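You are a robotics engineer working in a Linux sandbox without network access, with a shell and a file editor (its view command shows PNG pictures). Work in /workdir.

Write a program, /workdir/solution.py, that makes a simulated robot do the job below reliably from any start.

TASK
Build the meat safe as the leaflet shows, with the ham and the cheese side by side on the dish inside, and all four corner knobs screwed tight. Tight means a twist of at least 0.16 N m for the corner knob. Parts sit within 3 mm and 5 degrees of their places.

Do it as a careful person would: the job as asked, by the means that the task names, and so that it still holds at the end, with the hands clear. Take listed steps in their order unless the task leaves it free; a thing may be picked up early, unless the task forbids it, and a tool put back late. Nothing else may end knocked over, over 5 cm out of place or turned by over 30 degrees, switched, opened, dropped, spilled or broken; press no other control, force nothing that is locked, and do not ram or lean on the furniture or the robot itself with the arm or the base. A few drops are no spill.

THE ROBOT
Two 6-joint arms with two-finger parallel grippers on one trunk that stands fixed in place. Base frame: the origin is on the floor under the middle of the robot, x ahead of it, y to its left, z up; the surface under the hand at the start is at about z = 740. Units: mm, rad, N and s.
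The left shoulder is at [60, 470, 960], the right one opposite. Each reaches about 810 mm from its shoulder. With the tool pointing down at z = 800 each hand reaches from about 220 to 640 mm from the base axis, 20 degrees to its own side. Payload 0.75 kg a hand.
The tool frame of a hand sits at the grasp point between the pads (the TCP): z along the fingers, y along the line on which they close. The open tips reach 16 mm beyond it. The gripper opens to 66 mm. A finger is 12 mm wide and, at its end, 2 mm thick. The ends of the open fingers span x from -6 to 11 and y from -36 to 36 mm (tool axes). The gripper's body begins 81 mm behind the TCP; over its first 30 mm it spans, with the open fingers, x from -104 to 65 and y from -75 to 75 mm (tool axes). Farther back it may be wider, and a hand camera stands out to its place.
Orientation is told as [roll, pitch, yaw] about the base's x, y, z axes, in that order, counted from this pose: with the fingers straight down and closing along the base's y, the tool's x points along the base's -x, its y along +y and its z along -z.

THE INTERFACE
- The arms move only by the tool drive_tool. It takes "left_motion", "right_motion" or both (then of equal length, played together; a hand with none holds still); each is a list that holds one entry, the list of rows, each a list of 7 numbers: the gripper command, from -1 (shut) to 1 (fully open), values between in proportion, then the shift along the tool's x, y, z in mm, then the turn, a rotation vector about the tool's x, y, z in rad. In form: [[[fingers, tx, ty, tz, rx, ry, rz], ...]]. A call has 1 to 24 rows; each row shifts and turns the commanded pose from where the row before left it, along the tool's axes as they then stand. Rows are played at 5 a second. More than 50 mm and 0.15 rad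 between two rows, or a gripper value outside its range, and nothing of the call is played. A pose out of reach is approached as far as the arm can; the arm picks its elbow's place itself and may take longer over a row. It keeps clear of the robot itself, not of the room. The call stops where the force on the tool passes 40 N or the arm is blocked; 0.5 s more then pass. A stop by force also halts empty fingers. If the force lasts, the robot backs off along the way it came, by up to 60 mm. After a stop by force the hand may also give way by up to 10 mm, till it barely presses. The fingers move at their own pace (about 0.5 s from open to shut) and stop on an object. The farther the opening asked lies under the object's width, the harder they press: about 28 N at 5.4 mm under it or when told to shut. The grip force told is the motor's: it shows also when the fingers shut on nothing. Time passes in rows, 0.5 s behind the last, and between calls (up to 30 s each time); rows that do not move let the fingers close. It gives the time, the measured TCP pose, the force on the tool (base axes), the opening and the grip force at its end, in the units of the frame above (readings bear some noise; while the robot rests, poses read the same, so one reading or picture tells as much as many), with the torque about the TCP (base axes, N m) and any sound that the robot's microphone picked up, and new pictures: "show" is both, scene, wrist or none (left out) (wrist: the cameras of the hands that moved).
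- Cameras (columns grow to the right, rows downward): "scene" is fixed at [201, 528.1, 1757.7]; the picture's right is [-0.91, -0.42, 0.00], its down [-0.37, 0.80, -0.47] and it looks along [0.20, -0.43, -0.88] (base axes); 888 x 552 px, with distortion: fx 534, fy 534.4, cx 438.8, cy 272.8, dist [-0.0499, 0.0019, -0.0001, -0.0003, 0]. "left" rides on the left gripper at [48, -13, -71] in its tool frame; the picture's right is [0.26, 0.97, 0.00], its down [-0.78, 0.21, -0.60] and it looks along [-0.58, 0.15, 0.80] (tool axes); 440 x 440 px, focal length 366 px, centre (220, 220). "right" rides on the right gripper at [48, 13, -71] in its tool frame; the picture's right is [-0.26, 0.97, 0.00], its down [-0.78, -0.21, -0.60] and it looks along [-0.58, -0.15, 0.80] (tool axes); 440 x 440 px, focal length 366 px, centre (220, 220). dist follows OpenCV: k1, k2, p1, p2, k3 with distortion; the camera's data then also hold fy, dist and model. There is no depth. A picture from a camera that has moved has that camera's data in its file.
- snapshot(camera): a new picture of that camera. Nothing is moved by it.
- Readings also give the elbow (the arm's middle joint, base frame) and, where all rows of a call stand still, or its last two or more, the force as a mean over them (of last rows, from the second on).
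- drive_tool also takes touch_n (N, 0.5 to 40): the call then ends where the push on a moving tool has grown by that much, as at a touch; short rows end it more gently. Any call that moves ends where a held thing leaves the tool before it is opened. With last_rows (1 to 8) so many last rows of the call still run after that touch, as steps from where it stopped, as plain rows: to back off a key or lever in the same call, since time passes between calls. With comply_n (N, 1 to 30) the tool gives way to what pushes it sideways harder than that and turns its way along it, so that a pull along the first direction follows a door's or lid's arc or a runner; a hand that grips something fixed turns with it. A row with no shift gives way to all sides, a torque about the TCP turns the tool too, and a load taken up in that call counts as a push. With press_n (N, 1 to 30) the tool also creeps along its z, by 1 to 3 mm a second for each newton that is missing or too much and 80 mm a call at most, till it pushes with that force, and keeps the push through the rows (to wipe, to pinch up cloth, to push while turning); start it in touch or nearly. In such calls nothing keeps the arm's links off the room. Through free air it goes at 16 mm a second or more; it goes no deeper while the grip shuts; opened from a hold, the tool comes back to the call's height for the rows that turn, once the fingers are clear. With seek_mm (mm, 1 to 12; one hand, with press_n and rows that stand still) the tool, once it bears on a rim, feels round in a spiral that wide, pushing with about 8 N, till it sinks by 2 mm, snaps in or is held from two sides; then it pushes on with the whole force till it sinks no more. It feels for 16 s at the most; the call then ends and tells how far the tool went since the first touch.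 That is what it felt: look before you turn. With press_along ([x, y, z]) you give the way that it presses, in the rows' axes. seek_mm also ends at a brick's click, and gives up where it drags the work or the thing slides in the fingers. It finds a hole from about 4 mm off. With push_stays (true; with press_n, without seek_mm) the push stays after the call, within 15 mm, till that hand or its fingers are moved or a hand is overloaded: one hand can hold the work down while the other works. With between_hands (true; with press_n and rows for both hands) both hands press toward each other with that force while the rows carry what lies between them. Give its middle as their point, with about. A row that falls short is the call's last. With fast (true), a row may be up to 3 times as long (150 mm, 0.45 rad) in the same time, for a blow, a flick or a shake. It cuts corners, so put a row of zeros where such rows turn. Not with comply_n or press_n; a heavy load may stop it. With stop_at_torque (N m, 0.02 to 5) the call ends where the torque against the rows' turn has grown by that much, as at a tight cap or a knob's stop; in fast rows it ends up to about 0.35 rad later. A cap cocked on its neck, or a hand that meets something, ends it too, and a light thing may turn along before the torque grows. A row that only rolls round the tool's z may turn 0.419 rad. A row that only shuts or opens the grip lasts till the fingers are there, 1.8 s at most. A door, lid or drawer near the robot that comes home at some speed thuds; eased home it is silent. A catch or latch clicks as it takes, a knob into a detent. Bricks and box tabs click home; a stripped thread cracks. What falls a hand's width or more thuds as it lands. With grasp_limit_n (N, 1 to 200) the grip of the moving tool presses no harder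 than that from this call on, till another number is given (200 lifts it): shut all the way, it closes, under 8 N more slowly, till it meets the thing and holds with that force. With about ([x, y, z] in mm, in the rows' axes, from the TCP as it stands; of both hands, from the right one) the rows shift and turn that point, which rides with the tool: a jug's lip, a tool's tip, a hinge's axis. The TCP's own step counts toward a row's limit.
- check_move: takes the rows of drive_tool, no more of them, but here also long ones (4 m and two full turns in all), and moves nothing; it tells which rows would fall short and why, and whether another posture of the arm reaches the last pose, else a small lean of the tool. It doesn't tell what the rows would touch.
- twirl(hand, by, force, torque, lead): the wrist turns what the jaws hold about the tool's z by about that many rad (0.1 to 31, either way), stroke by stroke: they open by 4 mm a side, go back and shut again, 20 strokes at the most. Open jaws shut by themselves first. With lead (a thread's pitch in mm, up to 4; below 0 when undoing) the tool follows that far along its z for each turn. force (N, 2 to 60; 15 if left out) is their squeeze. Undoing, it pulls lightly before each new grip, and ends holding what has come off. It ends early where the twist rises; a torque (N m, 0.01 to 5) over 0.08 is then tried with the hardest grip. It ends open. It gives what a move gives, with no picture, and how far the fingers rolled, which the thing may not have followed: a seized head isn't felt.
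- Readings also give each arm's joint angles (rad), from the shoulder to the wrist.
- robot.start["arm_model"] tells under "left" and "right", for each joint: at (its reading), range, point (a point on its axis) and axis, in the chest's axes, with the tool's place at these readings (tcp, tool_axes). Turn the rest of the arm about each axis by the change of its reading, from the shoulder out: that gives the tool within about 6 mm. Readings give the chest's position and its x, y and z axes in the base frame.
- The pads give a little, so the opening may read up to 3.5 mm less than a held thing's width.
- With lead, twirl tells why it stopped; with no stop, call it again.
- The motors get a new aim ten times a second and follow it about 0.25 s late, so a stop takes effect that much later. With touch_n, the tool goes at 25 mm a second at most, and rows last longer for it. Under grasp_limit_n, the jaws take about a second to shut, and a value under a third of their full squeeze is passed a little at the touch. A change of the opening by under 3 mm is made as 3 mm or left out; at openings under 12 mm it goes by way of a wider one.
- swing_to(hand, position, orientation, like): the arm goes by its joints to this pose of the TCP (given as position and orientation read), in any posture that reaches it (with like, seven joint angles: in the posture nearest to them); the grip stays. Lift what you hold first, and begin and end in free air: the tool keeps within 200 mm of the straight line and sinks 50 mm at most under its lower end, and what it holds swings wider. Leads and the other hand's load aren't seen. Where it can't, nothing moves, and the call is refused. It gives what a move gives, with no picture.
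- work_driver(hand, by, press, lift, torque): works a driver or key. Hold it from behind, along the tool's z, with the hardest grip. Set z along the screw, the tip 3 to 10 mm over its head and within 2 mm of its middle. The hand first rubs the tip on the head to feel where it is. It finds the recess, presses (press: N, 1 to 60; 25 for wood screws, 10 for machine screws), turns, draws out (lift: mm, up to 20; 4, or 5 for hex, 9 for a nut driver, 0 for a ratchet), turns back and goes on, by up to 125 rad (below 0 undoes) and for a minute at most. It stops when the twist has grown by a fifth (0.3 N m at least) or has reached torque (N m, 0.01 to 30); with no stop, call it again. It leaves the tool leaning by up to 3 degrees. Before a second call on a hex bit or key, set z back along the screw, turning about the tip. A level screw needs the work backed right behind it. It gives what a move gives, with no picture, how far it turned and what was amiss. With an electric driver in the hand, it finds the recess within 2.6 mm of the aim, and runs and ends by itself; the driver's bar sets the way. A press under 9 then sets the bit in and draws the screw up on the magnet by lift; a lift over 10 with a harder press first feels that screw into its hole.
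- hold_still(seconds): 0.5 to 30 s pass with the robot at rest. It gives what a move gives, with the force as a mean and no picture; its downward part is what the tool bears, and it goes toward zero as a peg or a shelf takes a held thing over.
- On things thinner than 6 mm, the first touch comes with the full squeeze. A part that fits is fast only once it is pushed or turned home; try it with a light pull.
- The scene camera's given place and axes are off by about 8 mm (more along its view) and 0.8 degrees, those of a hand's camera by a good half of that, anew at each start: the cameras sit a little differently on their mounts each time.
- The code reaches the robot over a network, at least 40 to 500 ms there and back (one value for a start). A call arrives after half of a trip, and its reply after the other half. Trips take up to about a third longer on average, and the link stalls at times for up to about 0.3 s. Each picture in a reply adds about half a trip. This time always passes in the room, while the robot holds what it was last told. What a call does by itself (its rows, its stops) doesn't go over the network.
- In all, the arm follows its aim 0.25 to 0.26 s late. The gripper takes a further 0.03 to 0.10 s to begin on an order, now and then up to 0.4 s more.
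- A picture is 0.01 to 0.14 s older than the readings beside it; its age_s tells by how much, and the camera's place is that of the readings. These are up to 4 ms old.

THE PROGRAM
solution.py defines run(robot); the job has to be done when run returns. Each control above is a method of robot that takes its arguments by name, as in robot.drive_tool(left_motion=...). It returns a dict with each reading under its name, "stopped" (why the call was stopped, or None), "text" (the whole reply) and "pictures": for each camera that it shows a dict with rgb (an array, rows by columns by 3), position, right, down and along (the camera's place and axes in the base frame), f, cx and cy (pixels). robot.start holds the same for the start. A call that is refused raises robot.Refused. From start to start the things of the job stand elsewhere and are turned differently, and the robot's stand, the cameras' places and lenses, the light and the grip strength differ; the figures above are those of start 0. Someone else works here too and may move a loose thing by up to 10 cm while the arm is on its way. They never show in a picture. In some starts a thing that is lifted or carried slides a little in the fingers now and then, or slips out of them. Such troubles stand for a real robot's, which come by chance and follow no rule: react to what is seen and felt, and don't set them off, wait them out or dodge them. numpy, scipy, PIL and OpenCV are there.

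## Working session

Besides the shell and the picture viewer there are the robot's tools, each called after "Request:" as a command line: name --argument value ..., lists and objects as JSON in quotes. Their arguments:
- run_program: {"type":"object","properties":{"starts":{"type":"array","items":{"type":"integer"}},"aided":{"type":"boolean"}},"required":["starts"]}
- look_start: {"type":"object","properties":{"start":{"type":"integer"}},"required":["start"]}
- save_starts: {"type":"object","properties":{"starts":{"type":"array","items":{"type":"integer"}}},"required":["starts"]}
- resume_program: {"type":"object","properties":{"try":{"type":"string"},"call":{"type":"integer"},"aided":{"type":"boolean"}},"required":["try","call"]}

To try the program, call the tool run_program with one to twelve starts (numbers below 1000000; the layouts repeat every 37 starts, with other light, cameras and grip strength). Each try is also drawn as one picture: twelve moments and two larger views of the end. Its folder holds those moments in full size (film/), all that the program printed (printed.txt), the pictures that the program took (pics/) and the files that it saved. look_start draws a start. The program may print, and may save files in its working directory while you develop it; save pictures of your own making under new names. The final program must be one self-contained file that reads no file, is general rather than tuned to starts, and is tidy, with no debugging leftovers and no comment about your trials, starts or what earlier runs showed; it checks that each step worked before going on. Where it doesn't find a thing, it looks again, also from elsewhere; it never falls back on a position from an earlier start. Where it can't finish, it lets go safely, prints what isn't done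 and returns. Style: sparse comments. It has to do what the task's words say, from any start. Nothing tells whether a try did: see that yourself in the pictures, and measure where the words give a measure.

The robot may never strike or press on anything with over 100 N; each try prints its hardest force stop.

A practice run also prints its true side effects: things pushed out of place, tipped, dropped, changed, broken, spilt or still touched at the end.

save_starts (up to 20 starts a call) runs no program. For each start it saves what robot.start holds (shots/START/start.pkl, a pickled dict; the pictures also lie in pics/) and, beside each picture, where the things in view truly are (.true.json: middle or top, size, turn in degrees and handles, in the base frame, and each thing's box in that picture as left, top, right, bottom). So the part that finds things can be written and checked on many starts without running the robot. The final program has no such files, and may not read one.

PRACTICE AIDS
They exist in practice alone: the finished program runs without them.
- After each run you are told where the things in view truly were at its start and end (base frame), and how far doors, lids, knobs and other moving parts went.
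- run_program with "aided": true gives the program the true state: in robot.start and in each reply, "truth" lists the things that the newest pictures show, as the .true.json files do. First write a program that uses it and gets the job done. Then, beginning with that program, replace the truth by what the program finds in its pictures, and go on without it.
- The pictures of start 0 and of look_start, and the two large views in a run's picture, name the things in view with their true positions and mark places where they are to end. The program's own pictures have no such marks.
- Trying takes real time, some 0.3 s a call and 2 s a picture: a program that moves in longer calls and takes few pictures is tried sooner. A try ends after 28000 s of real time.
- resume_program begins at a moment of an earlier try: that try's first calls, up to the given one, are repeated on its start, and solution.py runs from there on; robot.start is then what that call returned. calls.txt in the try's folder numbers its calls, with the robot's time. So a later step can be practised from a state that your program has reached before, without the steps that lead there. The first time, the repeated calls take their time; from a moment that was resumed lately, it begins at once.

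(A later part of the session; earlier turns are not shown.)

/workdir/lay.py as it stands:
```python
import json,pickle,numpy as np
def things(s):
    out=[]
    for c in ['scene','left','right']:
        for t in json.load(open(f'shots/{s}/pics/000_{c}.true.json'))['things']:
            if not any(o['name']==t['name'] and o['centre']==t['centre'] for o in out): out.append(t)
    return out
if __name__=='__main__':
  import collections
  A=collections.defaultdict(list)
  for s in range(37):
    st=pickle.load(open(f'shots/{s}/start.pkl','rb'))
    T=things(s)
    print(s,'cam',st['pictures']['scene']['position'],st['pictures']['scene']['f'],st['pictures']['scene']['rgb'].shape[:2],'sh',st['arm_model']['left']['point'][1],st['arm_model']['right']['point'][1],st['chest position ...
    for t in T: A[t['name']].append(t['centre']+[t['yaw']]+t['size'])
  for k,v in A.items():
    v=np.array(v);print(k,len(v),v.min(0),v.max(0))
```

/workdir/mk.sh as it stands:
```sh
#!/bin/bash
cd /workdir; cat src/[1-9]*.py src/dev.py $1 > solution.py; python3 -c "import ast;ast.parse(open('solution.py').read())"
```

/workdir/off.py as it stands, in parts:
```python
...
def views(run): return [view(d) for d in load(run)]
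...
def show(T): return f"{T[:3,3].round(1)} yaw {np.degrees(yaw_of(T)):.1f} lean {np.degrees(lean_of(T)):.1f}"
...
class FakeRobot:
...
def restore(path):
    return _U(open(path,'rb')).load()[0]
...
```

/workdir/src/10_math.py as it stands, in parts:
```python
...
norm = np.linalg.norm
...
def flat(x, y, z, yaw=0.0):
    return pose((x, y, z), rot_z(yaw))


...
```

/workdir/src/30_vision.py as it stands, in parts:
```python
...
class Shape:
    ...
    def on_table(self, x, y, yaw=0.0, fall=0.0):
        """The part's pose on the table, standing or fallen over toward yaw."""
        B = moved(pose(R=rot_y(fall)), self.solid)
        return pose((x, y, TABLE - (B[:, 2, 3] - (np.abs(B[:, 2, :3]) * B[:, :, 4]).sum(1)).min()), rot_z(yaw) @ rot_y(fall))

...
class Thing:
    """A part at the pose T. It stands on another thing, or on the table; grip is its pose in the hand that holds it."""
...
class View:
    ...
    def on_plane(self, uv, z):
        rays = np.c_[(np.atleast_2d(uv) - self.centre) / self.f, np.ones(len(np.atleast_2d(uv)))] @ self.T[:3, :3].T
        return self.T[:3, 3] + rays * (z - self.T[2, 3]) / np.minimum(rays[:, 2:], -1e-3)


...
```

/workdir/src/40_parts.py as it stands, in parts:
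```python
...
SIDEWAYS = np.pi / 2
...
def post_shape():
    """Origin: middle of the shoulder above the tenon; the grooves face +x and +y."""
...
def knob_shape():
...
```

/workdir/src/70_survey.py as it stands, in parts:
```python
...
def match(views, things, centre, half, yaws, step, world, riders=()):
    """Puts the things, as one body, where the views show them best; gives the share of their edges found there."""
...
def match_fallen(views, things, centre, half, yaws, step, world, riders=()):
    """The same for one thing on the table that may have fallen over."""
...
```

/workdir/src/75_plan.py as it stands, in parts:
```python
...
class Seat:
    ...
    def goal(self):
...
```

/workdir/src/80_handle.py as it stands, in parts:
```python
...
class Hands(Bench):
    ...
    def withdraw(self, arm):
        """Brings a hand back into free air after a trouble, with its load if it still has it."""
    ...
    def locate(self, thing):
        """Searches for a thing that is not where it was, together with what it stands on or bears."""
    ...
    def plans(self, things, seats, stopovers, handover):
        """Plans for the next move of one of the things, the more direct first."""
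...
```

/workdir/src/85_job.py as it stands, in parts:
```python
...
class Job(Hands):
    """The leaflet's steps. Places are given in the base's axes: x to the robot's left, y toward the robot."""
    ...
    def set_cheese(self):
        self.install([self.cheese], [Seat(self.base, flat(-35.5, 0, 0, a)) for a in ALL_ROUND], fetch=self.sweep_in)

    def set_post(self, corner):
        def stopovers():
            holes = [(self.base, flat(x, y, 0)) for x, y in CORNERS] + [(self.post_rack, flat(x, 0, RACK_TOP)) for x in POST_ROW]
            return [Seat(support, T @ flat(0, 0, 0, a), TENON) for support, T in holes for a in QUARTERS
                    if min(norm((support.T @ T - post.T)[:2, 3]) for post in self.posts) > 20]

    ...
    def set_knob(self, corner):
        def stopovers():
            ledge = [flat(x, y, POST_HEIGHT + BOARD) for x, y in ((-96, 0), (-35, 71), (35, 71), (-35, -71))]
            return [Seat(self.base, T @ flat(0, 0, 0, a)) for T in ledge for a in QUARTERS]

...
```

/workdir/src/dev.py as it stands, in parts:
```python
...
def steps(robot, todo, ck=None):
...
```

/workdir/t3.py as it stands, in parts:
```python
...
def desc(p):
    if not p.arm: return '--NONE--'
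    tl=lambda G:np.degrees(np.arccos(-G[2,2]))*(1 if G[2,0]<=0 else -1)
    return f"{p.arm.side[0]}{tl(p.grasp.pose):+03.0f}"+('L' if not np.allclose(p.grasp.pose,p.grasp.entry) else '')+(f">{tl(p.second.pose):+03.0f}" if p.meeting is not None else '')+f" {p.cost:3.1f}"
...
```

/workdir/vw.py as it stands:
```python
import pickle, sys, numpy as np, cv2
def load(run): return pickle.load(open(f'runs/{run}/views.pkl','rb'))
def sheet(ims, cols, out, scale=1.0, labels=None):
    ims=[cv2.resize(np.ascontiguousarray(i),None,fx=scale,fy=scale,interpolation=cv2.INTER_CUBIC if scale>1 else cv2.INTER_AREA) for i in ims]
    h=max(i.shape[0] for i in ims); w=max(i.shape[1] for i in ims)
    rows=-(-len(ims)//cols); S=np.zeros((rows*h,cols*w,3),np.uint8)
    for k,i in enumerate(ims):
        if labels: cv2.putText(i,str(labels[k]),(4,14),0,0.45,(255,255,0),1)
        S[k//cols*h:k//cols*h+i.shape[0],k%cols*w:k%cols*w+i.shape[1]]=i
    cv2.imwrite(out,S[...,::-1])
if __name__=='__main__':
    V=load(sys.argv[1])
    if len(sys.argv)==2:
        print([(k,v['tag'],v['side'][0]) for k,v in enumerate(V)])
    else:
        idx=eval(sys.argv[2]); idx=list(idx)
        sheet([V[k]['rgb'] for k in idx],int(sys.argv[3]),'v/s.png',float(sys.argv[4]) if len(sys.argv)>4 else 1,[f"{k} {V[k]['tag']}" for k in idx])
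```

```bash
cd /workdir; tail -2 o1.txt; cat e17.py; grep -n "find\|CHECK" runs/043_start113/log.txt | head -40; grep -n "" runs/043_start117/log.txt | sed -n '/CHECKPOINT set_knob_2/,$p' | cut -c1-220 | head -50
```

```text
17 [431. 105.] l+29 2.2|--NONE--ham[788, 740]y16|r+29 0.6|l+34 1.5|l+00 0.0|l+00 1.0|l+20 0.2|l+11 0.9|l+29>-40 7.4|l+00 0.0|l+00 0.0|r-34 2.4 3s
18 [ 399. -107.] l+29L 4.0|r+29 1.2|r+00 0.1|r+20 1.3|r+34 1.5|l+11 3.2+r+00 0.1|l+11 0.1|l+40>-20 5.4|l+34>-29 5.8|l-29 1.4|l-29 1.6|r+00 0.5 5s
from off import *
# overlay of the believed things (as of the next view) on views
run, idx = sys.argv[1], eval(sys.argv[2]); cols = int(sys.argv[3]); scale = float(sys.argv[4])
V = views(run); j = restore(sorted(glob.glob(f'runs/{run}/ck_*.pkl'))[0])
out = []
for i in idx:
    k = i
    while k + 1 < len(V) and V[k + 1].d['call'] <= V[k].d['call'] + 1: k += 1
    k = int(sys.argv[5]) if len(sys.argv) > 5 else i
    for t, (n, h, T) in zip(j.world, V[k].d['things']): t.T = T
    out.append(draw(V[i], [t for t in j.world if t.name in ('post', 'panel', 'knob', 'top frame', 'base', 'lid', 'dish', 'ham', 'cheese')], j.world))
sheet(out, cols, 'v/s.png', scale, [str(i) for i in idx])
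1:   find top frame 0 0 [  0.   0. 752.] yaw 0.0 lean 0.0
2:   find top frame 1 0 [  0.   0. 752.] yaw 0.0 lean 0.0
3:   find top frame 2 1.0 [ 415.1 -235.3  752. ] yaw 89.2 lean 0.0
4:   find top frame 3 1.0 [ 415.1 -235.2  752.1] yaw 89.2 lean 0.0
5:   find lid 0 0 [  0.   0. 746.] yaw 0.0 lean 0.0
6:   find lid 1 0 [  0.   0. 746.] yaw 0.0 lean 0.0
7:   find lid 2 1.0 [ 741.8 -338.9  746. ] yaw 99.6 lean 0.0
8:   find lid 3 1.0 [ 741.6 -338.7  746. ] yaw 99.6 lean 0.0
9:   find knob 0 0 [  0.   0. 740.] yaw 0.0 lean 0.0
10:   find knob 1 0 [  0.   0. 740.] yaw 0.0 lean 0.0
11:   find knob 2 0.99 [ 307.7 -429.2  740. ] yaw -5.1 lean 0.0
12:   find knob 2 0.96 [ 418.  -544.7  740. ] yaw 5.1 lean 0.0
13:   find knob 2 0.95 [ 361.9 -416.8  740. ] yaw -9.4 lean 0.0
14:   find knob 2 0.38 [ 421.  -561.5  740. ] yaw 3.3 lean 0.0
15:   find knob 3 0.38 [ 420.4 -561.2  740. ] yaw 0.2 lean 0.0
16:   find knob 4 0.0 [  0.   0. 740.] yaw 0.0 lean 0.0
17:   find knob 5 0.28 [ 421.3 -560.7  740. ] yaw -2.8 lean 0.0
18:   find knob 6 0.0 [  0.   0. 740.] yaw 0.0 lean 0.0
19:   find knob 7 0.0 [  0.   0. 740.] yaw 0.0 lean 0.0
20:   find knob 8 0.0 [  0.   0. 740.] yaw 0.0 lean 0.0
27:    views = self.find([knob], near(10, -440), (230, 200), [0], 4, 380, views)
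28:  File "solution.py", line 1180, in find
328:CHECKPOINT set_knob_2 call 1107 cpu 196
329:PLAN knob right 3.0 tilt 46 [ 0.   3.  21.5]   to [ 97.   72.  141.9] call 1107
330:   refind knob [287] share 0.75 of 44 moved [-0.17  1.24 -0.47  0.    0.   -0.1 ]
331:   refind knob [287, 288] share 0.67 of 48 moved [-0.02 -0.63 -0.25  0.    0.   -0.36]
332:   refind knob [287, 288, 289] share 0.73 of 48 moved [-0.18 -0.05 -0.01  0.   -0.   -1.16]
333:   shut 23.5 miss [ 0.26  0.27 -0.06 -0.16 -0.03  0.27]
334:   study knob [290] share 0.62 of 29 moved [-0.79 -0.05  0.95  0.    0.01 -0.  ]
335:   STOP 1126 drive_tool stopped in row 7 (right hand): the held thing left the tool; the commanded pose is now the measured one
336:TROUBLE right arm stopped: stopped in row 7 (right hand): the held thing left the tool; the commanded pose is now the measured one
337:   find knob 0 0 [ 405.7 -128.5  740. ] yaw 91.9 lean 0.0
338:   find knob 1 0 [ 405.7 -128.5  740. ] yaw 91.9 lean 0.0
339:   find knob 2 0.88 [ 392.8 -125.   740. ] yaw 99.9 lean 0.0
340:   located knob [ 392.8 -125.   740. ] yaw 99.9 lean 0.0
341:PLAN knob right 2.6 tilt 46 [-2.12 -2.12 21.5 ]   to [ 97.   72.  141.9] call 1133
342:   refind knob [293] share 0.60 of 40 moved [ 2.09  1.48  1.31  0.    0.   -0.36]
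343:   refind knob [293, 294] share 0.66 of 47 moved [-0.9  -0.65  1.    0.    0.    0.59]
344:   refind knob [293, 294, 295] share 0.56 of 48 moved [-0.06 -0.06  0.21  0.    0.    0.18]
345:   shut 23.8 miss [-0.82 -0.62  0.55  0.02  0.16 -0.16]
346:   study knob [296] share 0.42 of 28 moved [-2.49 -0.84  5.48 -0.    0.01  0.  ]
347:   study knob [297, 298, 299] share 0.64 of 99 moved [ 3.    1.08 -5.77 -0.    0.02  0.  ] base 31/33 [0.15 1.26 0.11] post 74/102 [-0.15 -1.26 -0.29]
348:   try 0 15:+1.7(1.8) 12:+3.6(0.9) 11:-0.5(0.3) 3:+4.5(1.2) 2:+5.5(0.6) [-3.6 -7.1  1.4]
349:   study knob [300, 301] share 0.73 of 64 moved [ 3.02  0.91 -0.24 -0.    0.02  0.  ] base 0/1 [ 0.44 -0.05  0.05] post 39/57 [-0.37  0.01 -0.31]
350:   try 1 15:+2.2(0.3) 12:-0.1(0.1) 11:-1.1(0.2) 3:+2.5(1.7) 2:+3.4(2.0) [-0.2 -0.8  6.1]
351:   study knob [302, 303] share 0.66 of 63 moved [-3.6  -0.82 -0.47  0.   -0.02  0.  ] base 0/2 [-0.2   0.36 -0.04] post 39/57 [ 0.01 -0.29  0.05]
352:   try 2 15:+0.1(1.1) 12:+5.3(2.1) 11:-1.2(0.6) 3:+5.4(2.3) 2:+6.3(2.7) [-0.5 -2.8  5.5]
353:   study knob [304, 305] share 0.62 of 63 moved [ 4.02  1.09  0.01 -0.   -0.01  0.  ] base 0/2 [ 0.35 -0.46 -0.05] post 38/57 [-0.5   0.5  -0.04]
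354:   study knob [304, 305] share 0.58 of 59 moved [ 0.21  0.23 -0.15  0.   -0.   -0.  ] base 0/1 [-0.1   0.07 -0.01] post 19/41 [ 0.02 -0.04  0.02]
355:   try 3 15:-0.0(1.1) 12:+0.0(0.4) 11:-0.9(0.2) 3:+2.4(1.2) 2:+3.4(1.1) [0.6 0.3 3.2]
356:   study knob [306, 307, 308] share 0.58 of 109 moved [-4.32 -1.26  0.04  0.   -0.02 -0.  ] base 18/40 [-0.14  0.38 -0.03] post 47/63 [ 0.25 -0.32  0.02]
357:   study knob [306, 307, 308] share 0.56 of 143 moved [-0.01 -0.07 -0.02 -0.   -0.02  0.  ] base 18/39 [-0.01 -0.05 -0.01] post 42/44 [0.04 0.14 0.07]
358:   try 4 15:+0.5(0.3) 12:+0.7(1.2) 11:-1.7(0.6) 3:+5.4(1.8) 2:+6.4(2.2) [0.6 0.3 4.1]
359:   study knob [309, 310] share 0.59 of 72 moved [ 5.33  0.57 -3.3  -0.   -0.    0.  ] base 10/12 [-0.61 -0.18  0.01] post 26/35 [ 0.6   0.4  -0.38]
360:   study knob [309, 310] share 0.59 of 93 moved [ 0.14 -0.02 -0.1  -0.    0.    0.  ] base 10/12 [-0.08  0.04  0.01] post 19/19 [ 0.09 -0.01 -0.2 ]
361:   try 5 15:+2.1(0.7) 12:-1.6(0.7) 11:-3.6(1.4) 10:-1.0(0.7) 3:+3.8(0.9) 2:+4.7(1.1) [-0.7 -0.3  5. ]
362:   study knob [311, 312] share 0.51 of 75 moved [-5.25 -0.64  3.25 -0.   -0.02  0.  ] base 10/12 [ 0.48 -0.07  0.01] post 24/34 [-0.31  0.2   0.14]
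363:   study knob [311, 312] share 0.51 of 75 moved [-0.05 -0.08  0.02 -0.   -0.02  0.  ] base 10/12 [ 0.09 -0.04  0.01] post 25/34 [0.09 0.02 0.11]
364:   try 6 15:+1.4(1.4) 12:-0.6(2.2) 11:-0.8(0.8) 3:+5.4(1.3) 2:+6.2(2.0) [ 0.5 -0.9  6.7]
365:   study knob [313, 314] share 0.54 of 72 moved [-0.4   0.01 -0.65 -0.   -0.04  0.  ] base 9/12 [-0.43  0.1  -0.05] post 23/34 [ 0.31 -0.22 -0.1 ]
366:   study knob [313, 314] share 0.56 of 94 moved [ 0.02  0.02 -0.01 -0.   -0.04  0.  ] base 10/12 [-0.04 -0.   -0.02] post 20/24 [-0.03 -0.   -0.2 ]
367:   try 7 15:+0.2(1.1) 12:+4.9(1.4) 11:+3.1(1.0) 10:+1.7(1.1) 10:+1.8(0.3) 3:+6.1(1.2) 2:+7.2(1.7) [1.  3.7 9.2]
368:   study knob [315, 316, 317] share 0.63 of 97 moved [ 0.1  -0.16  1.   -0.    0.    0.  ] base 24/40 [ 0.85 -0.16  0.01] post 82/106 [-0.84  0.1   1.3 ]
369:   try 8 15:-3.8(2.1) 15:+2.7(0.5) 12:-4.1(0.2) 11:+0.3(0.6) 3:+5.3(1.8) 2:+6.3(1.8) [1.4 2.  5.9]
370:   study knob [318, 319] share 0.52 of 58 moved [ 0.43  0.07  0.69  0.   -0.   -0.  ] base 23/29 [-0.18  0.07  0.  ] post 38/56 [ 0.31 -0.07 -0.  ]
371:   study knob [318, 319] share 0.52 of 80 moved [ 0.01  0.02 -0.01  0.   -0.   -0.  ] base 23/28 [-0.03  0.01 -0.01] post 40/44 [ 0.09 -0.01 -0.02]
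372:   try 9 15:-1.4(2.1) 12:+1.5(0.7) 11:+2.0(0.9) 10:-2.9(1.5) 10:-2.8(1.6) 10:-2.7(0.5) 3:+4.7(1.0) 2:+5.4(2.6) [2.9 5.4 4.5]
373:   study knob [320, 321] share 0.59 of 64 moved [-0.26 -0.07 -0.62 -0.   -0.01  0.  ] base 23/28 [ 0.06 -0.24  0.02] post 45/58 [-0.03  0.29 -0.13]
374:   study knob [320, 321] share 0.59 of 40 moved [-0.01 -0.02 -0.   -0.   -0.01  0.  ] base 23/28 [ 0.01 -0.03  0.01] post 44/58 [0.06 0.01 0.01]
375:   try 10 15:-6.4(0.9) 15:-4.4(0.4) 15:+0.4(0.2) 12:+2.7(0.7) 11:+1.1(0.5) 3:+5.1(0.9) 2:+6.3(0.4) [-1.7 -2.5  0.2]
376:   study knob [322, 323] share 0.50 of 60 moved [ 0.11 -0.02  0.13  0.   -0.01 -0.  ] base 23/28 [-0.08  0.09 -0.  ] post 43/58 [ 0.   -0.21  0.2 ]
377:   study knob [322, 323] share 0.50 of 40 moved [-0.01  0.    0.03  0.   -0.01 -0.  ] base 23/28 [-0.01 -0.01  0.  ] post 46/58 [-0.02 -0.01  0.05]
```

```bash
cd /workdir; cat > f1.py <<'EOF'
from off import *
import time
# upside-down knob check
V = views('043_start117'); j = restore('runs/043_start117/ck_set_knob_2.pkl')
for k in j.knobs: k.shape = knob_shape()
for t in j.world: t.shape.__dict__.setdefault('falls', ())
loose=[k for k in j.knobs if k not in j.capped.values()]
print([show(k.T) for k in loose])
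k=min(loose,key=lambda k:k.T[2,3]+0*norm(k.T[:2,3]))
for idx in ([291,292],[293,294,295],[291,292,293,294,295]):
    k.T=flat(405,-128,740); t0=time.time()
    s=match_fallen([V[i] for i in idx],[k],np.array([405,-128.]),130 if idx[0]==291 else 30,[0],4 if idx[0]==291 else 3,j.world)
    print(idx,s,show(k.T),time.time()-t0)
# upright knobs seen at picks
for run in ('043_start117','043_start110','043_start102'):
    V=views(run)
    j = restore(f'runs/{run}/ck_set_frame.pkl')
    for kk in j.knobs: kk.shape = knob_shape()
    ids=[i for i,v in enumerate(V) if v.d['tag'].endswith('pick') and any(n=='knob' and abs(T[2,3]-740)<4 and norm(T[:3,3]-v.d['hands'][0 if v.d['side']=='left' else 1][0][:3,3])<110 for n,h,T in v.d['things'])]
    print(run,ids)
    for a in range(0,len(ids)-2,3):
        vs=[V[i] for i in ids[a:a+3]]
        v=vs[0]; P=min((T for n,h,T in v.d['things'] if n=='knob'),key=lambda T:norm(T[:3,3]-v.d['hands'][0 if v.d['side']=='left' else 1][0][:3,3]))
        k=Thing('knob',knob_shape(),P.copy())
        s=match_fallen(vs,[k],P[:2,3],30,[0],3,[t for t in j.world if t.name!='knob' and t.name!='top frame'])
        print(ids[a:a+3],round(s,2),show(k.T))
EOF
python3 f1.py
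```

```text
['[ 317.8 -461.5  740. ] yaw 5.5 lean 0.0', '[ 333.3 -394.9  740. ] yaw 6.9 lean 0.0']
   fallen [0.88 0.67 0.87]
[291, 292] 0.875 [ 392.8 -124.9  740. ] yaw -10.1 lean 0.0 2.026240110397339
   fallen [0.45 0.43 0.62]
[293, 294, 295] 0.6247058823529411 [ 392.  -124.2  760.8] yaw -178.0 lean 180.0 1.4453835487365723
   fallen [0.72 0.45 0.74]
[291, 292, 293, 294, 295] 0.7358620689655172 [ 392.2 -124.4  760.8] yaw 179.0 lean 180.0 4.58688497543335
043_start117 [223, 224, 225, 255, 256, 257, 258, 287, 288, 289, 290, 293, 294, 295]
   fallen [0.77 0.37 0.38]
[223, 224, 225] 0.77 [ 513.6 -280.9  739.8] yaw 4.5 lean 0.0
   fallen [0.79 0.39 0.44]
[255, 256, 257] 0.79 [ 376.6 -328.8  739.8] yaw 7.8 lean 0.0
   fallen [0.17 0.15 0.13]
[258, 287, 288] 0.17 [ 370.9 -340.8  740. ] yaw 1.2 lean 0.0
   fallen [0.39 0.25 0.17]
[289, 290, 293] 0.39 [ 332.7 -394.   739.9] yaw 1.7 lean 0.0
043_start110 [187, 188, 189, 190, 213, 214, 215, 234, 235, 236, 255, 256, 257]
   fallen [0.63 0.33 0.35]
[187, 188, 189] 0.63 [ 497.6 -481.9  739.9] yaw -11.0 lean 0.0
   fallen [0.11 0.06 0.03]
[190, 213, 214] 0.11 [ 505.7 -486.1  740. ] yaw 0.2 lean 0.0
   fallen [0.46 0.19 0.32]
[215, 234, 235] 0.46 [ 542.7 -369.6  740. ] yaw -4.3 lean 0.0
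   fallen [0.73 0.18 0.38]
[236, 255, 256] 0.73 [ 427.  -537.4  740. ] yaw -5.6 lean 0.0
043_start102 [82, 83, 84, 214, 215, 216, 217, 235, 236, 237, 264, 265, 266, 285, 286, 287, 290, 291, 292]
   fallen [0.11 0.08 0.03]
[82, 83, 84] 0.11 [ 611.4 -277.9  740. ] yaw 0.5 lean 0.0
   fallen [0.7  0.39 0.26]
[214, 215, 216] 0.7 [ 466.2 -387.7  739.8] yaw 8.1 lean 0.0
   fallen [0.19 0.14 0.08]
[217, 235, 236] 0.19 [ 467.7 -352.7  740. ] yaw 0.1 lean 0.0
   fallen [0.77 0.36 0.26]
[237, 264, 265] 0.77 [ 391.  -396.9  739.9] yaw 3.2 lean 0.0
   fallen [0.58 0.42 0.25]
[266, 285, 286] 0.58 [ 389.4 -546.6  739.9] yaw -4.4 lean 0.0
   fallen [0.82 0.31 0.21]
[287, 290, 291] 0.82 [ 598.6 -306.5  739.9] yaw 2.5 lean 0.0
```

```bash
cd /workdir; cat > f2.py <<'EOF'
from off import *
import time
V = views('043_start113')
for i,v in enumerate(V): print(i, v.d['tag'], v.d['side'], v.T[:3,3].round(), v.on_plane([220,220],740).round()) if i>18 else None
j=Job(FakeRobot(2))
d=V[-1].d
world=[]
for n,h,T in d['things']:
    print(n,show(T))
j.base.T=d['things'][0][2]; j.frame.T=d['things'][1][2]; j.lid.T=d['things'][2][2]
j.world=[j.base,j.frame,j.lid]
near=lambda x,y: j.base.T[:2,3]+(x,y)
for idx in ([23,27,28],[23,27,28,29,30]):
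  j.world=[j.base,j.frame,j.lid]
  for k in j.knobs:
    t0=time.time()
    s=match([V[i] for i in idx],[k],near(50,-440),(250,200),[0],4,j.world); print(round(s,2),show(k.T),round(time.time()-t0,1)); j.world.append(k)
EOF
python3 f2.py
```

```text
19 survey/calibrate right [ 493.  -43. 1106.] [[310. -32. 740.]]
20 survey/calibrate right [ 369.  -48. 1068.] [[315.  -5. 740.]]
21 survey/find right [ 279.  -94. 1115.] [[ 422. -336.  740.]]
22 survey/find right [ 534. -348. 1099.] [[ 329. -313.  740.]]
23 survey/find right [ 311.  -56. 1178.] [[ 474. -344.  740.]]
24 survey/find right [ 517. -263. 1106.] [[ 737. -432.  740.]]
25 survey/find right [ 613. -546. 1090.] [[ 568. -350.  740.]]
26 survey/find right [ 545. -215. 1145.] [[ 762. -448.  740.]]
27 survey/find right [ 353. -228. 1109.] [[ 392. -505.  740.]]
28 survey/find right [ 483. -544. 1094.] [[ 311. -435.  740.]]
29 survey/find right [ 353. -227. 1107.] [[ 391. -500.  740.]]
30 survey/find right [ 482. -544. 1092.] [[ 312. -436.  740.]]
31 survey/find right [ 209. -426. 1093.] [[ 407. -635.  740.]]
32 survey/find right [ 294. -107. 1105.] [[ 431. -344.  740.]]
33 survey/find right [ 391. -475. 1086.] [[ 129. -439.  740.]]
34 survey/find right [ 517. -225. 1102.] [[ 552. -496.  740.]]
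35 survey/find right [ 485. -546. 1090.] [[ 312. -438.  740.]]
base [365.6  50.5 768.6] yaw 79.9 lean 0.0
top frame [ 415.1 -235.2  752.1] yaw 89.2 lean 0.0
lid [ 741.6 -338.7  746. ] yaw 99.6 lean 0.0
knob [ 307.7 -429.2  740. ] yaw -5.1 lean 0.0
knob [ 418.  -544.7  740. ] yaw 5.1 lean 0.0
knob [ 361.9 -416.8  740. ] yaw -9.4 lean 0.0
0.99 [ 307.7 -429.2  740. ] yaw -5.1 lean 0.0 0.4
0.98 [ 561.1 -263.6  740. ] yaw -1.0 lean 0.0 0.4
0.94 [ 418.  -544.7  740. ] yaw 6.5 lean 0.0 0.4
0.93 [ 361.8 -416.8  740. ] yaw -11.2 lean 0.0 0.4
0.97 [ 560.8 -263.5  740. ] yaw -5.1 lean 0.0 0.7
0.96 [ 307.6 -429.2  739.9] yaw -15.0 lean 0.0 0.7
0.94 [ 361.6 -416.8  739.9] yaw -18.8 lean 0.0 0.9
0.94 [ 417.6 -544.7  739.9] yaw -10.2 lean 0.0 0.6
```

```bash
cd /workdir; cat > f3.py <<'EOF'
from off import *
import time
from t3 import desc
def load_job(path):
    j = restore(path)
    for name in ('dish', 'ham', 'cheese', 'frame', 'lid'): getattr(j, name).shape = globals()[name + '_shape']()
    for k in j.knobs: k.shape = knob_shape()
    for k in j.posts: k.shape = post_shape()
    for t in j.world: t.shape.__dict__.setdefault('falls', ())
    return j
def sim_install(j):
    def install(things,seats,stopovers=list,handover=False,fetch=None):
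        for _ in range(6):
            t0=time.time()
            p=next((p for p in j.plans(things,seats,stopovers(),handover) if p.arm),None)
            if not p: print('   NO PLAN'); return things[0]
            print('   ',desc(p), show(p.thing.T),'->',show(p.seat.goal()) if p.seat else None, 'final' if p.seat in seats else '', round(time.time()-t0,1))
            th=p.thing; th.T=p.seat.goal(); th.on=p.seat.support; things=[th]
            if p.seat in seats: return th
    j.install=install
    j.tighten=lambda *a: True
if __name__=='__main__':
    for fall,yaw,xy in ((np.pi,0,(392,-125)),(SIDEWAYS,0,(392,-125)),(SIDEWAYS,1.5,(392,-225)),(SIDEWAYS,2.5,(450,-425)),(np.pi,0,(500,-350)),(np.pi,0,(330,-450))):
        j=load_job('runs/043_start117/ck_set_knob_2.pkl'); sim_install(j)
        loose=[k for k in j.knobs if k not in j.capped.values()]
        k=loose[0]; k.T=k.shape.on_table(*xy,yaw,fall); j.capped[9]=loose[1]
        print('knob',fall,yaw,xy); j.set_knob(0)
    for yaw,xy in ((0,(400,-150)),(1.5,(400,-150)),(2.5,(420,300)),(-1,(330,180))):
        j=load_job('runs/043_start117/ck_set_post_1.pkl'); sim_install(j)
        k=[p for p in j.posts if p not in j.corners.values()][0]; k.T=k.shape.on_table(*xy,yaw,SIDEWAYS); k.on=None
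        print('post',yaw,xy,j.base.T[:2,3]); j.set_post(0)
    for yaw,xy in ((0,(500,-200)),(1.5,(500,-200)),(2.5,(520,-300))):
        j=load_job('runs/043_start117/ck_set_ham.pkl'); sim_install(j)
        k=j.cheese; k.T=k.shape.on_table(*xy,yaw,SIDEWAYS); k.on=None
        print('cheese',yaw,xy,j.base.T[:2,3]); j.set_cheese()
EOF
python3 f3.py
```

```text
knob 3.141592653589793 0 (392, -125)
    r+135 15.2 [ 392. -125.  761.] yaw 180.0 lean 180.0 -> [ 480.4 -190.4  752.2] yaw -133.9 lean 90.0  1.2
    r+52 4.7 [ 480.4 -190.4  752.2] yaw -133.9 lean 90.0 -> [291.3 190.2 910.5] yaw 48.1 lean 0.0 final 0.3
knob 1.5707963267948966 0 (392, -125)
    r+90 7.5 [ 392.  -125.   752.2] yaw 0.0 lean 90.0 -> [ 388.4 -179.9  752.2] yaw 136.1 lean 90.0  0.6
    r+46 3.8 [ 388.4 -179.9  752.2] yaw 136.1 lean 90.0 -> [291.3 190.2 910.5] yaw 93.1 lean 0.0 final 0.4
knob 1.5707963267948966 1.5 (392, -225)
    r+90 7.5 [ 392.  -225.   752.2] yaw 85.9 lean 90.0 -> [ 392.  -225.   752.2] yaw 126.4 lean 90.0  0.8
    r+52 3.7 [ 392.  -225.   752.2] yaw 126.4 lean 90.0 -> [291.3 190.2 910.5] yaw 93.1 lean 0.0 final 0.2
knob 1.5707963267948966 2.5 (450, -425)
    r+46 3.8 [ 450.  -425.   752.2] yaw 143.2 lean 90.0 -> [291.3 190.2 910.5] yaw 93.1 lean 0.0 final 0.4
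knob 3.141592653589793 0 (500, -350)
    r+135 15.2 [ 500. -350.  761.] yaw 180.0 lean 180.0 -> [ 521.2 -400.8  752.2] yaw -164.7 lean 90.0  1.7
    r+52 3.7 [ 521.2 -400.8  752.2] yaw -164.7 lean 90.0 -> [291.3 190.2 910.5] yaw 25.6 lean 0.0 final 0.1
knob 3.141592653589793 0 (330, -450)
    r+135 15.5 [ 330. -450.  761.] yaw 180.0 lean 180.0 -> [ 339.4 -280.3  752.2] yaw -175.8 lean 90.0  1.1
    r+46 3.8 [ 339.4 -280.3  752.2] yaw -175.8 lean 90.0 -> [291.3 190.2 910.5] yaw 70.6 lean 0.0 final 0.4
post 0 (400, -150) [366.37  98.51]
   NO PLAN
post 1.5 (400, -150) [366.37  98.51]
   NO PLAN
post 2.5 (420, 300) [366.37  98.51]
    l+54 5.7 [420. 300. 753.] yaw 143.2 lean 90.0 -> [289.4 191.6 768.2] yaw -87.0 lean 0.0 final 0.4
post -1 (330, 180) [366.37  98.51]
   NO PLAN
cheese 0 (500, -200) [366.78  97.28]
    r+90 6.9 [ 500.  -200.   766.5] yaw 0.0 lean 90.0 -> [ 391.2 -183.6  766.5] yaw 121.5 lean 90.0  0.2
    r+52 3.9 [ 391.2 -183.6  766.5] yaw 121.5 lean 90.0 -> [368.6  61.8 768.6] yaw 115.4 lean 0.0 final 0.2
cheese 1.5 (500, -200) [366.78  97.28]
    r+90 17.9 [ 500.  -200.   766.5] yaw 85.9 lean 90.0 -> [ 391.2 -183.6  766.5] yaw 121.5 lean 90.0  0.2
    r+52 3.9 [ 391.2 -183.6  766.5] yaw 121.5 lean 90.0 -> [368.6  61.8 768.6] yaw 115.4 lean 0.0 final 0.2
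cheese 2.5 (520, -300) [366.78  97.28]
    r+46 2.8 [ 520.  -300.   766.5] yaw 143.2 lean 90.0 -> [368.6  61.8 768.6] yaw 115.4 lean 0.0 final 0.2
```

```bash
cd /workdir; sed -n 1120,1130p runs/043_start117/calls.txt | cut -c1-150; cat > exp18.py <<'EOF'

def drop(self):
    k = min(self.knobs, key=lambda k: norm(k.T[:3, 3] - (333, -395, 740)))
    k.T = flat(405, -128, 740)
    for a in self.arms: self.withdraw(a)
    self.locate(k)
    other = [t for t in self.knobs if t is not k and t not in self.capped.values()][0]
    self.capped[9] = other
Job.drop = drop
def run(robot):
    steps(robot, [('drop',), ('set_knob', 0)], '/workdir/runs/043_start117/ck_set_knob_2.pkl')
EOF
./mk.sh exp18.py
```

```text
1120 2011.8 s drive_tool
1121 2013.1 s drive_tool
1122 2013.4 s snapshot
1123 2019.2 s drive_tool
1124 2020.6 s drive_tool
1125 2026.3 s drive_tool
1126 2028.4 s drive_tool
1127 2029.7 s hold_still
1128 2030.9 s hold_still
1129 2031.9 s swing_to
1130 2034.4 s drive_tool
```

Request:
resume_program --try "043_start117" --call 1126

```text
start 117: the program ran to its end; ended at 5055 s after 1840 calls; force stops 0; side effects: none; picture: runs/044_start117/film.png
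truly, at the start (base frame, mm): safe base middle [367.0, 94.0, 754.0], turned -87.0 degrees; larder dish middle [578.0, 151.0, 749.0], turned 96.0 degrees; piece of ham middle [579.0, 6.0, 759.0], turned -33.0 degrees; small cheese middle [556.0, -148.0, 758.0], turned -176.0 degrees; corner post middle [441.0, 282.0, 829.0], turned -90.0 degrees; corner post middle [501.0, 283.0, 829.0], turned -180.0 degrees; corner post middle [561.0, 283.0, 829.0], turned -90.0 degrees; corner post middle [621.0, 284.0, 829.0], turned 0.0 degrees; long mesh panel middle [468.0, 521.0, 810.0], turned 21.0 degrees; short mesh panel middle [485.0, 476.0, 810.0], turned 21.0 degrees; long mesh panel middle [502.0, 431.0, 810.0], turned 21.0 degrees; short mesh panel middle [519.0, 386.0, 810.0], turned 21.0 degrees; top frame middle [380.0, -165.0, 746.0], turned -87.0 degrees; mesh lid middle [692.0, -301.0, 759.0], turned -4.0 degrees; corner knob middle [377.0, -333.0, 750.0], turned 107.0 degrees; corner knob middle [333.0, -398.0, 750.0], turned 18.0 degrees
truly, at the end (base frame, mm): safe base middle [367.0, 94.0, 754.0], turned -87.0 degrees; larder dish middle [366.0, 95.0, 774.0], turned 93.0 degrees; piece of ham middle [366.0, 128.0, 788.0], turned 92.0 degrees; small cheese middle [369.0, 58.0, 787.0], turned -104.0 degrees; corner post middle [443.0, 0.0, 834.0], turned 91.0 degrees; corner post middle [434.0, 195.0, 834.0], turned -180.0 degrees; corner post middle [300.0, -6.0, 834.0], turned 2.0 degrees; corner post middle [290.0, 188.0, 834.0], turned -87.0 degrees; long mesh panel middle [295.0, 90.0, 831.0], turned -87.0 degrees; short mesh panel middle [363.0, 192.0, 831.0], turned -177.0 degrees; long mesh panel middle [439.0, 97.0, 831.0], turned -87.0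 degrees; short mesh panel middle [372.0, -3.0, 831.0], turned 2.0 degrees; top frame middle [367.0, 95.0, 900.0], turned 92.0 degrees; mesh lid middle [692.0, -301.0, 759.0], turned -4.0 degrees; corner knob middle [443.0, 0.0, 916.0], turned 34.0 degrees; corner knob middle [294.0, 204.0, 919.0], turned 35.0 degrees
FAILED ('set_knob', 0) the knob is out of reach
```

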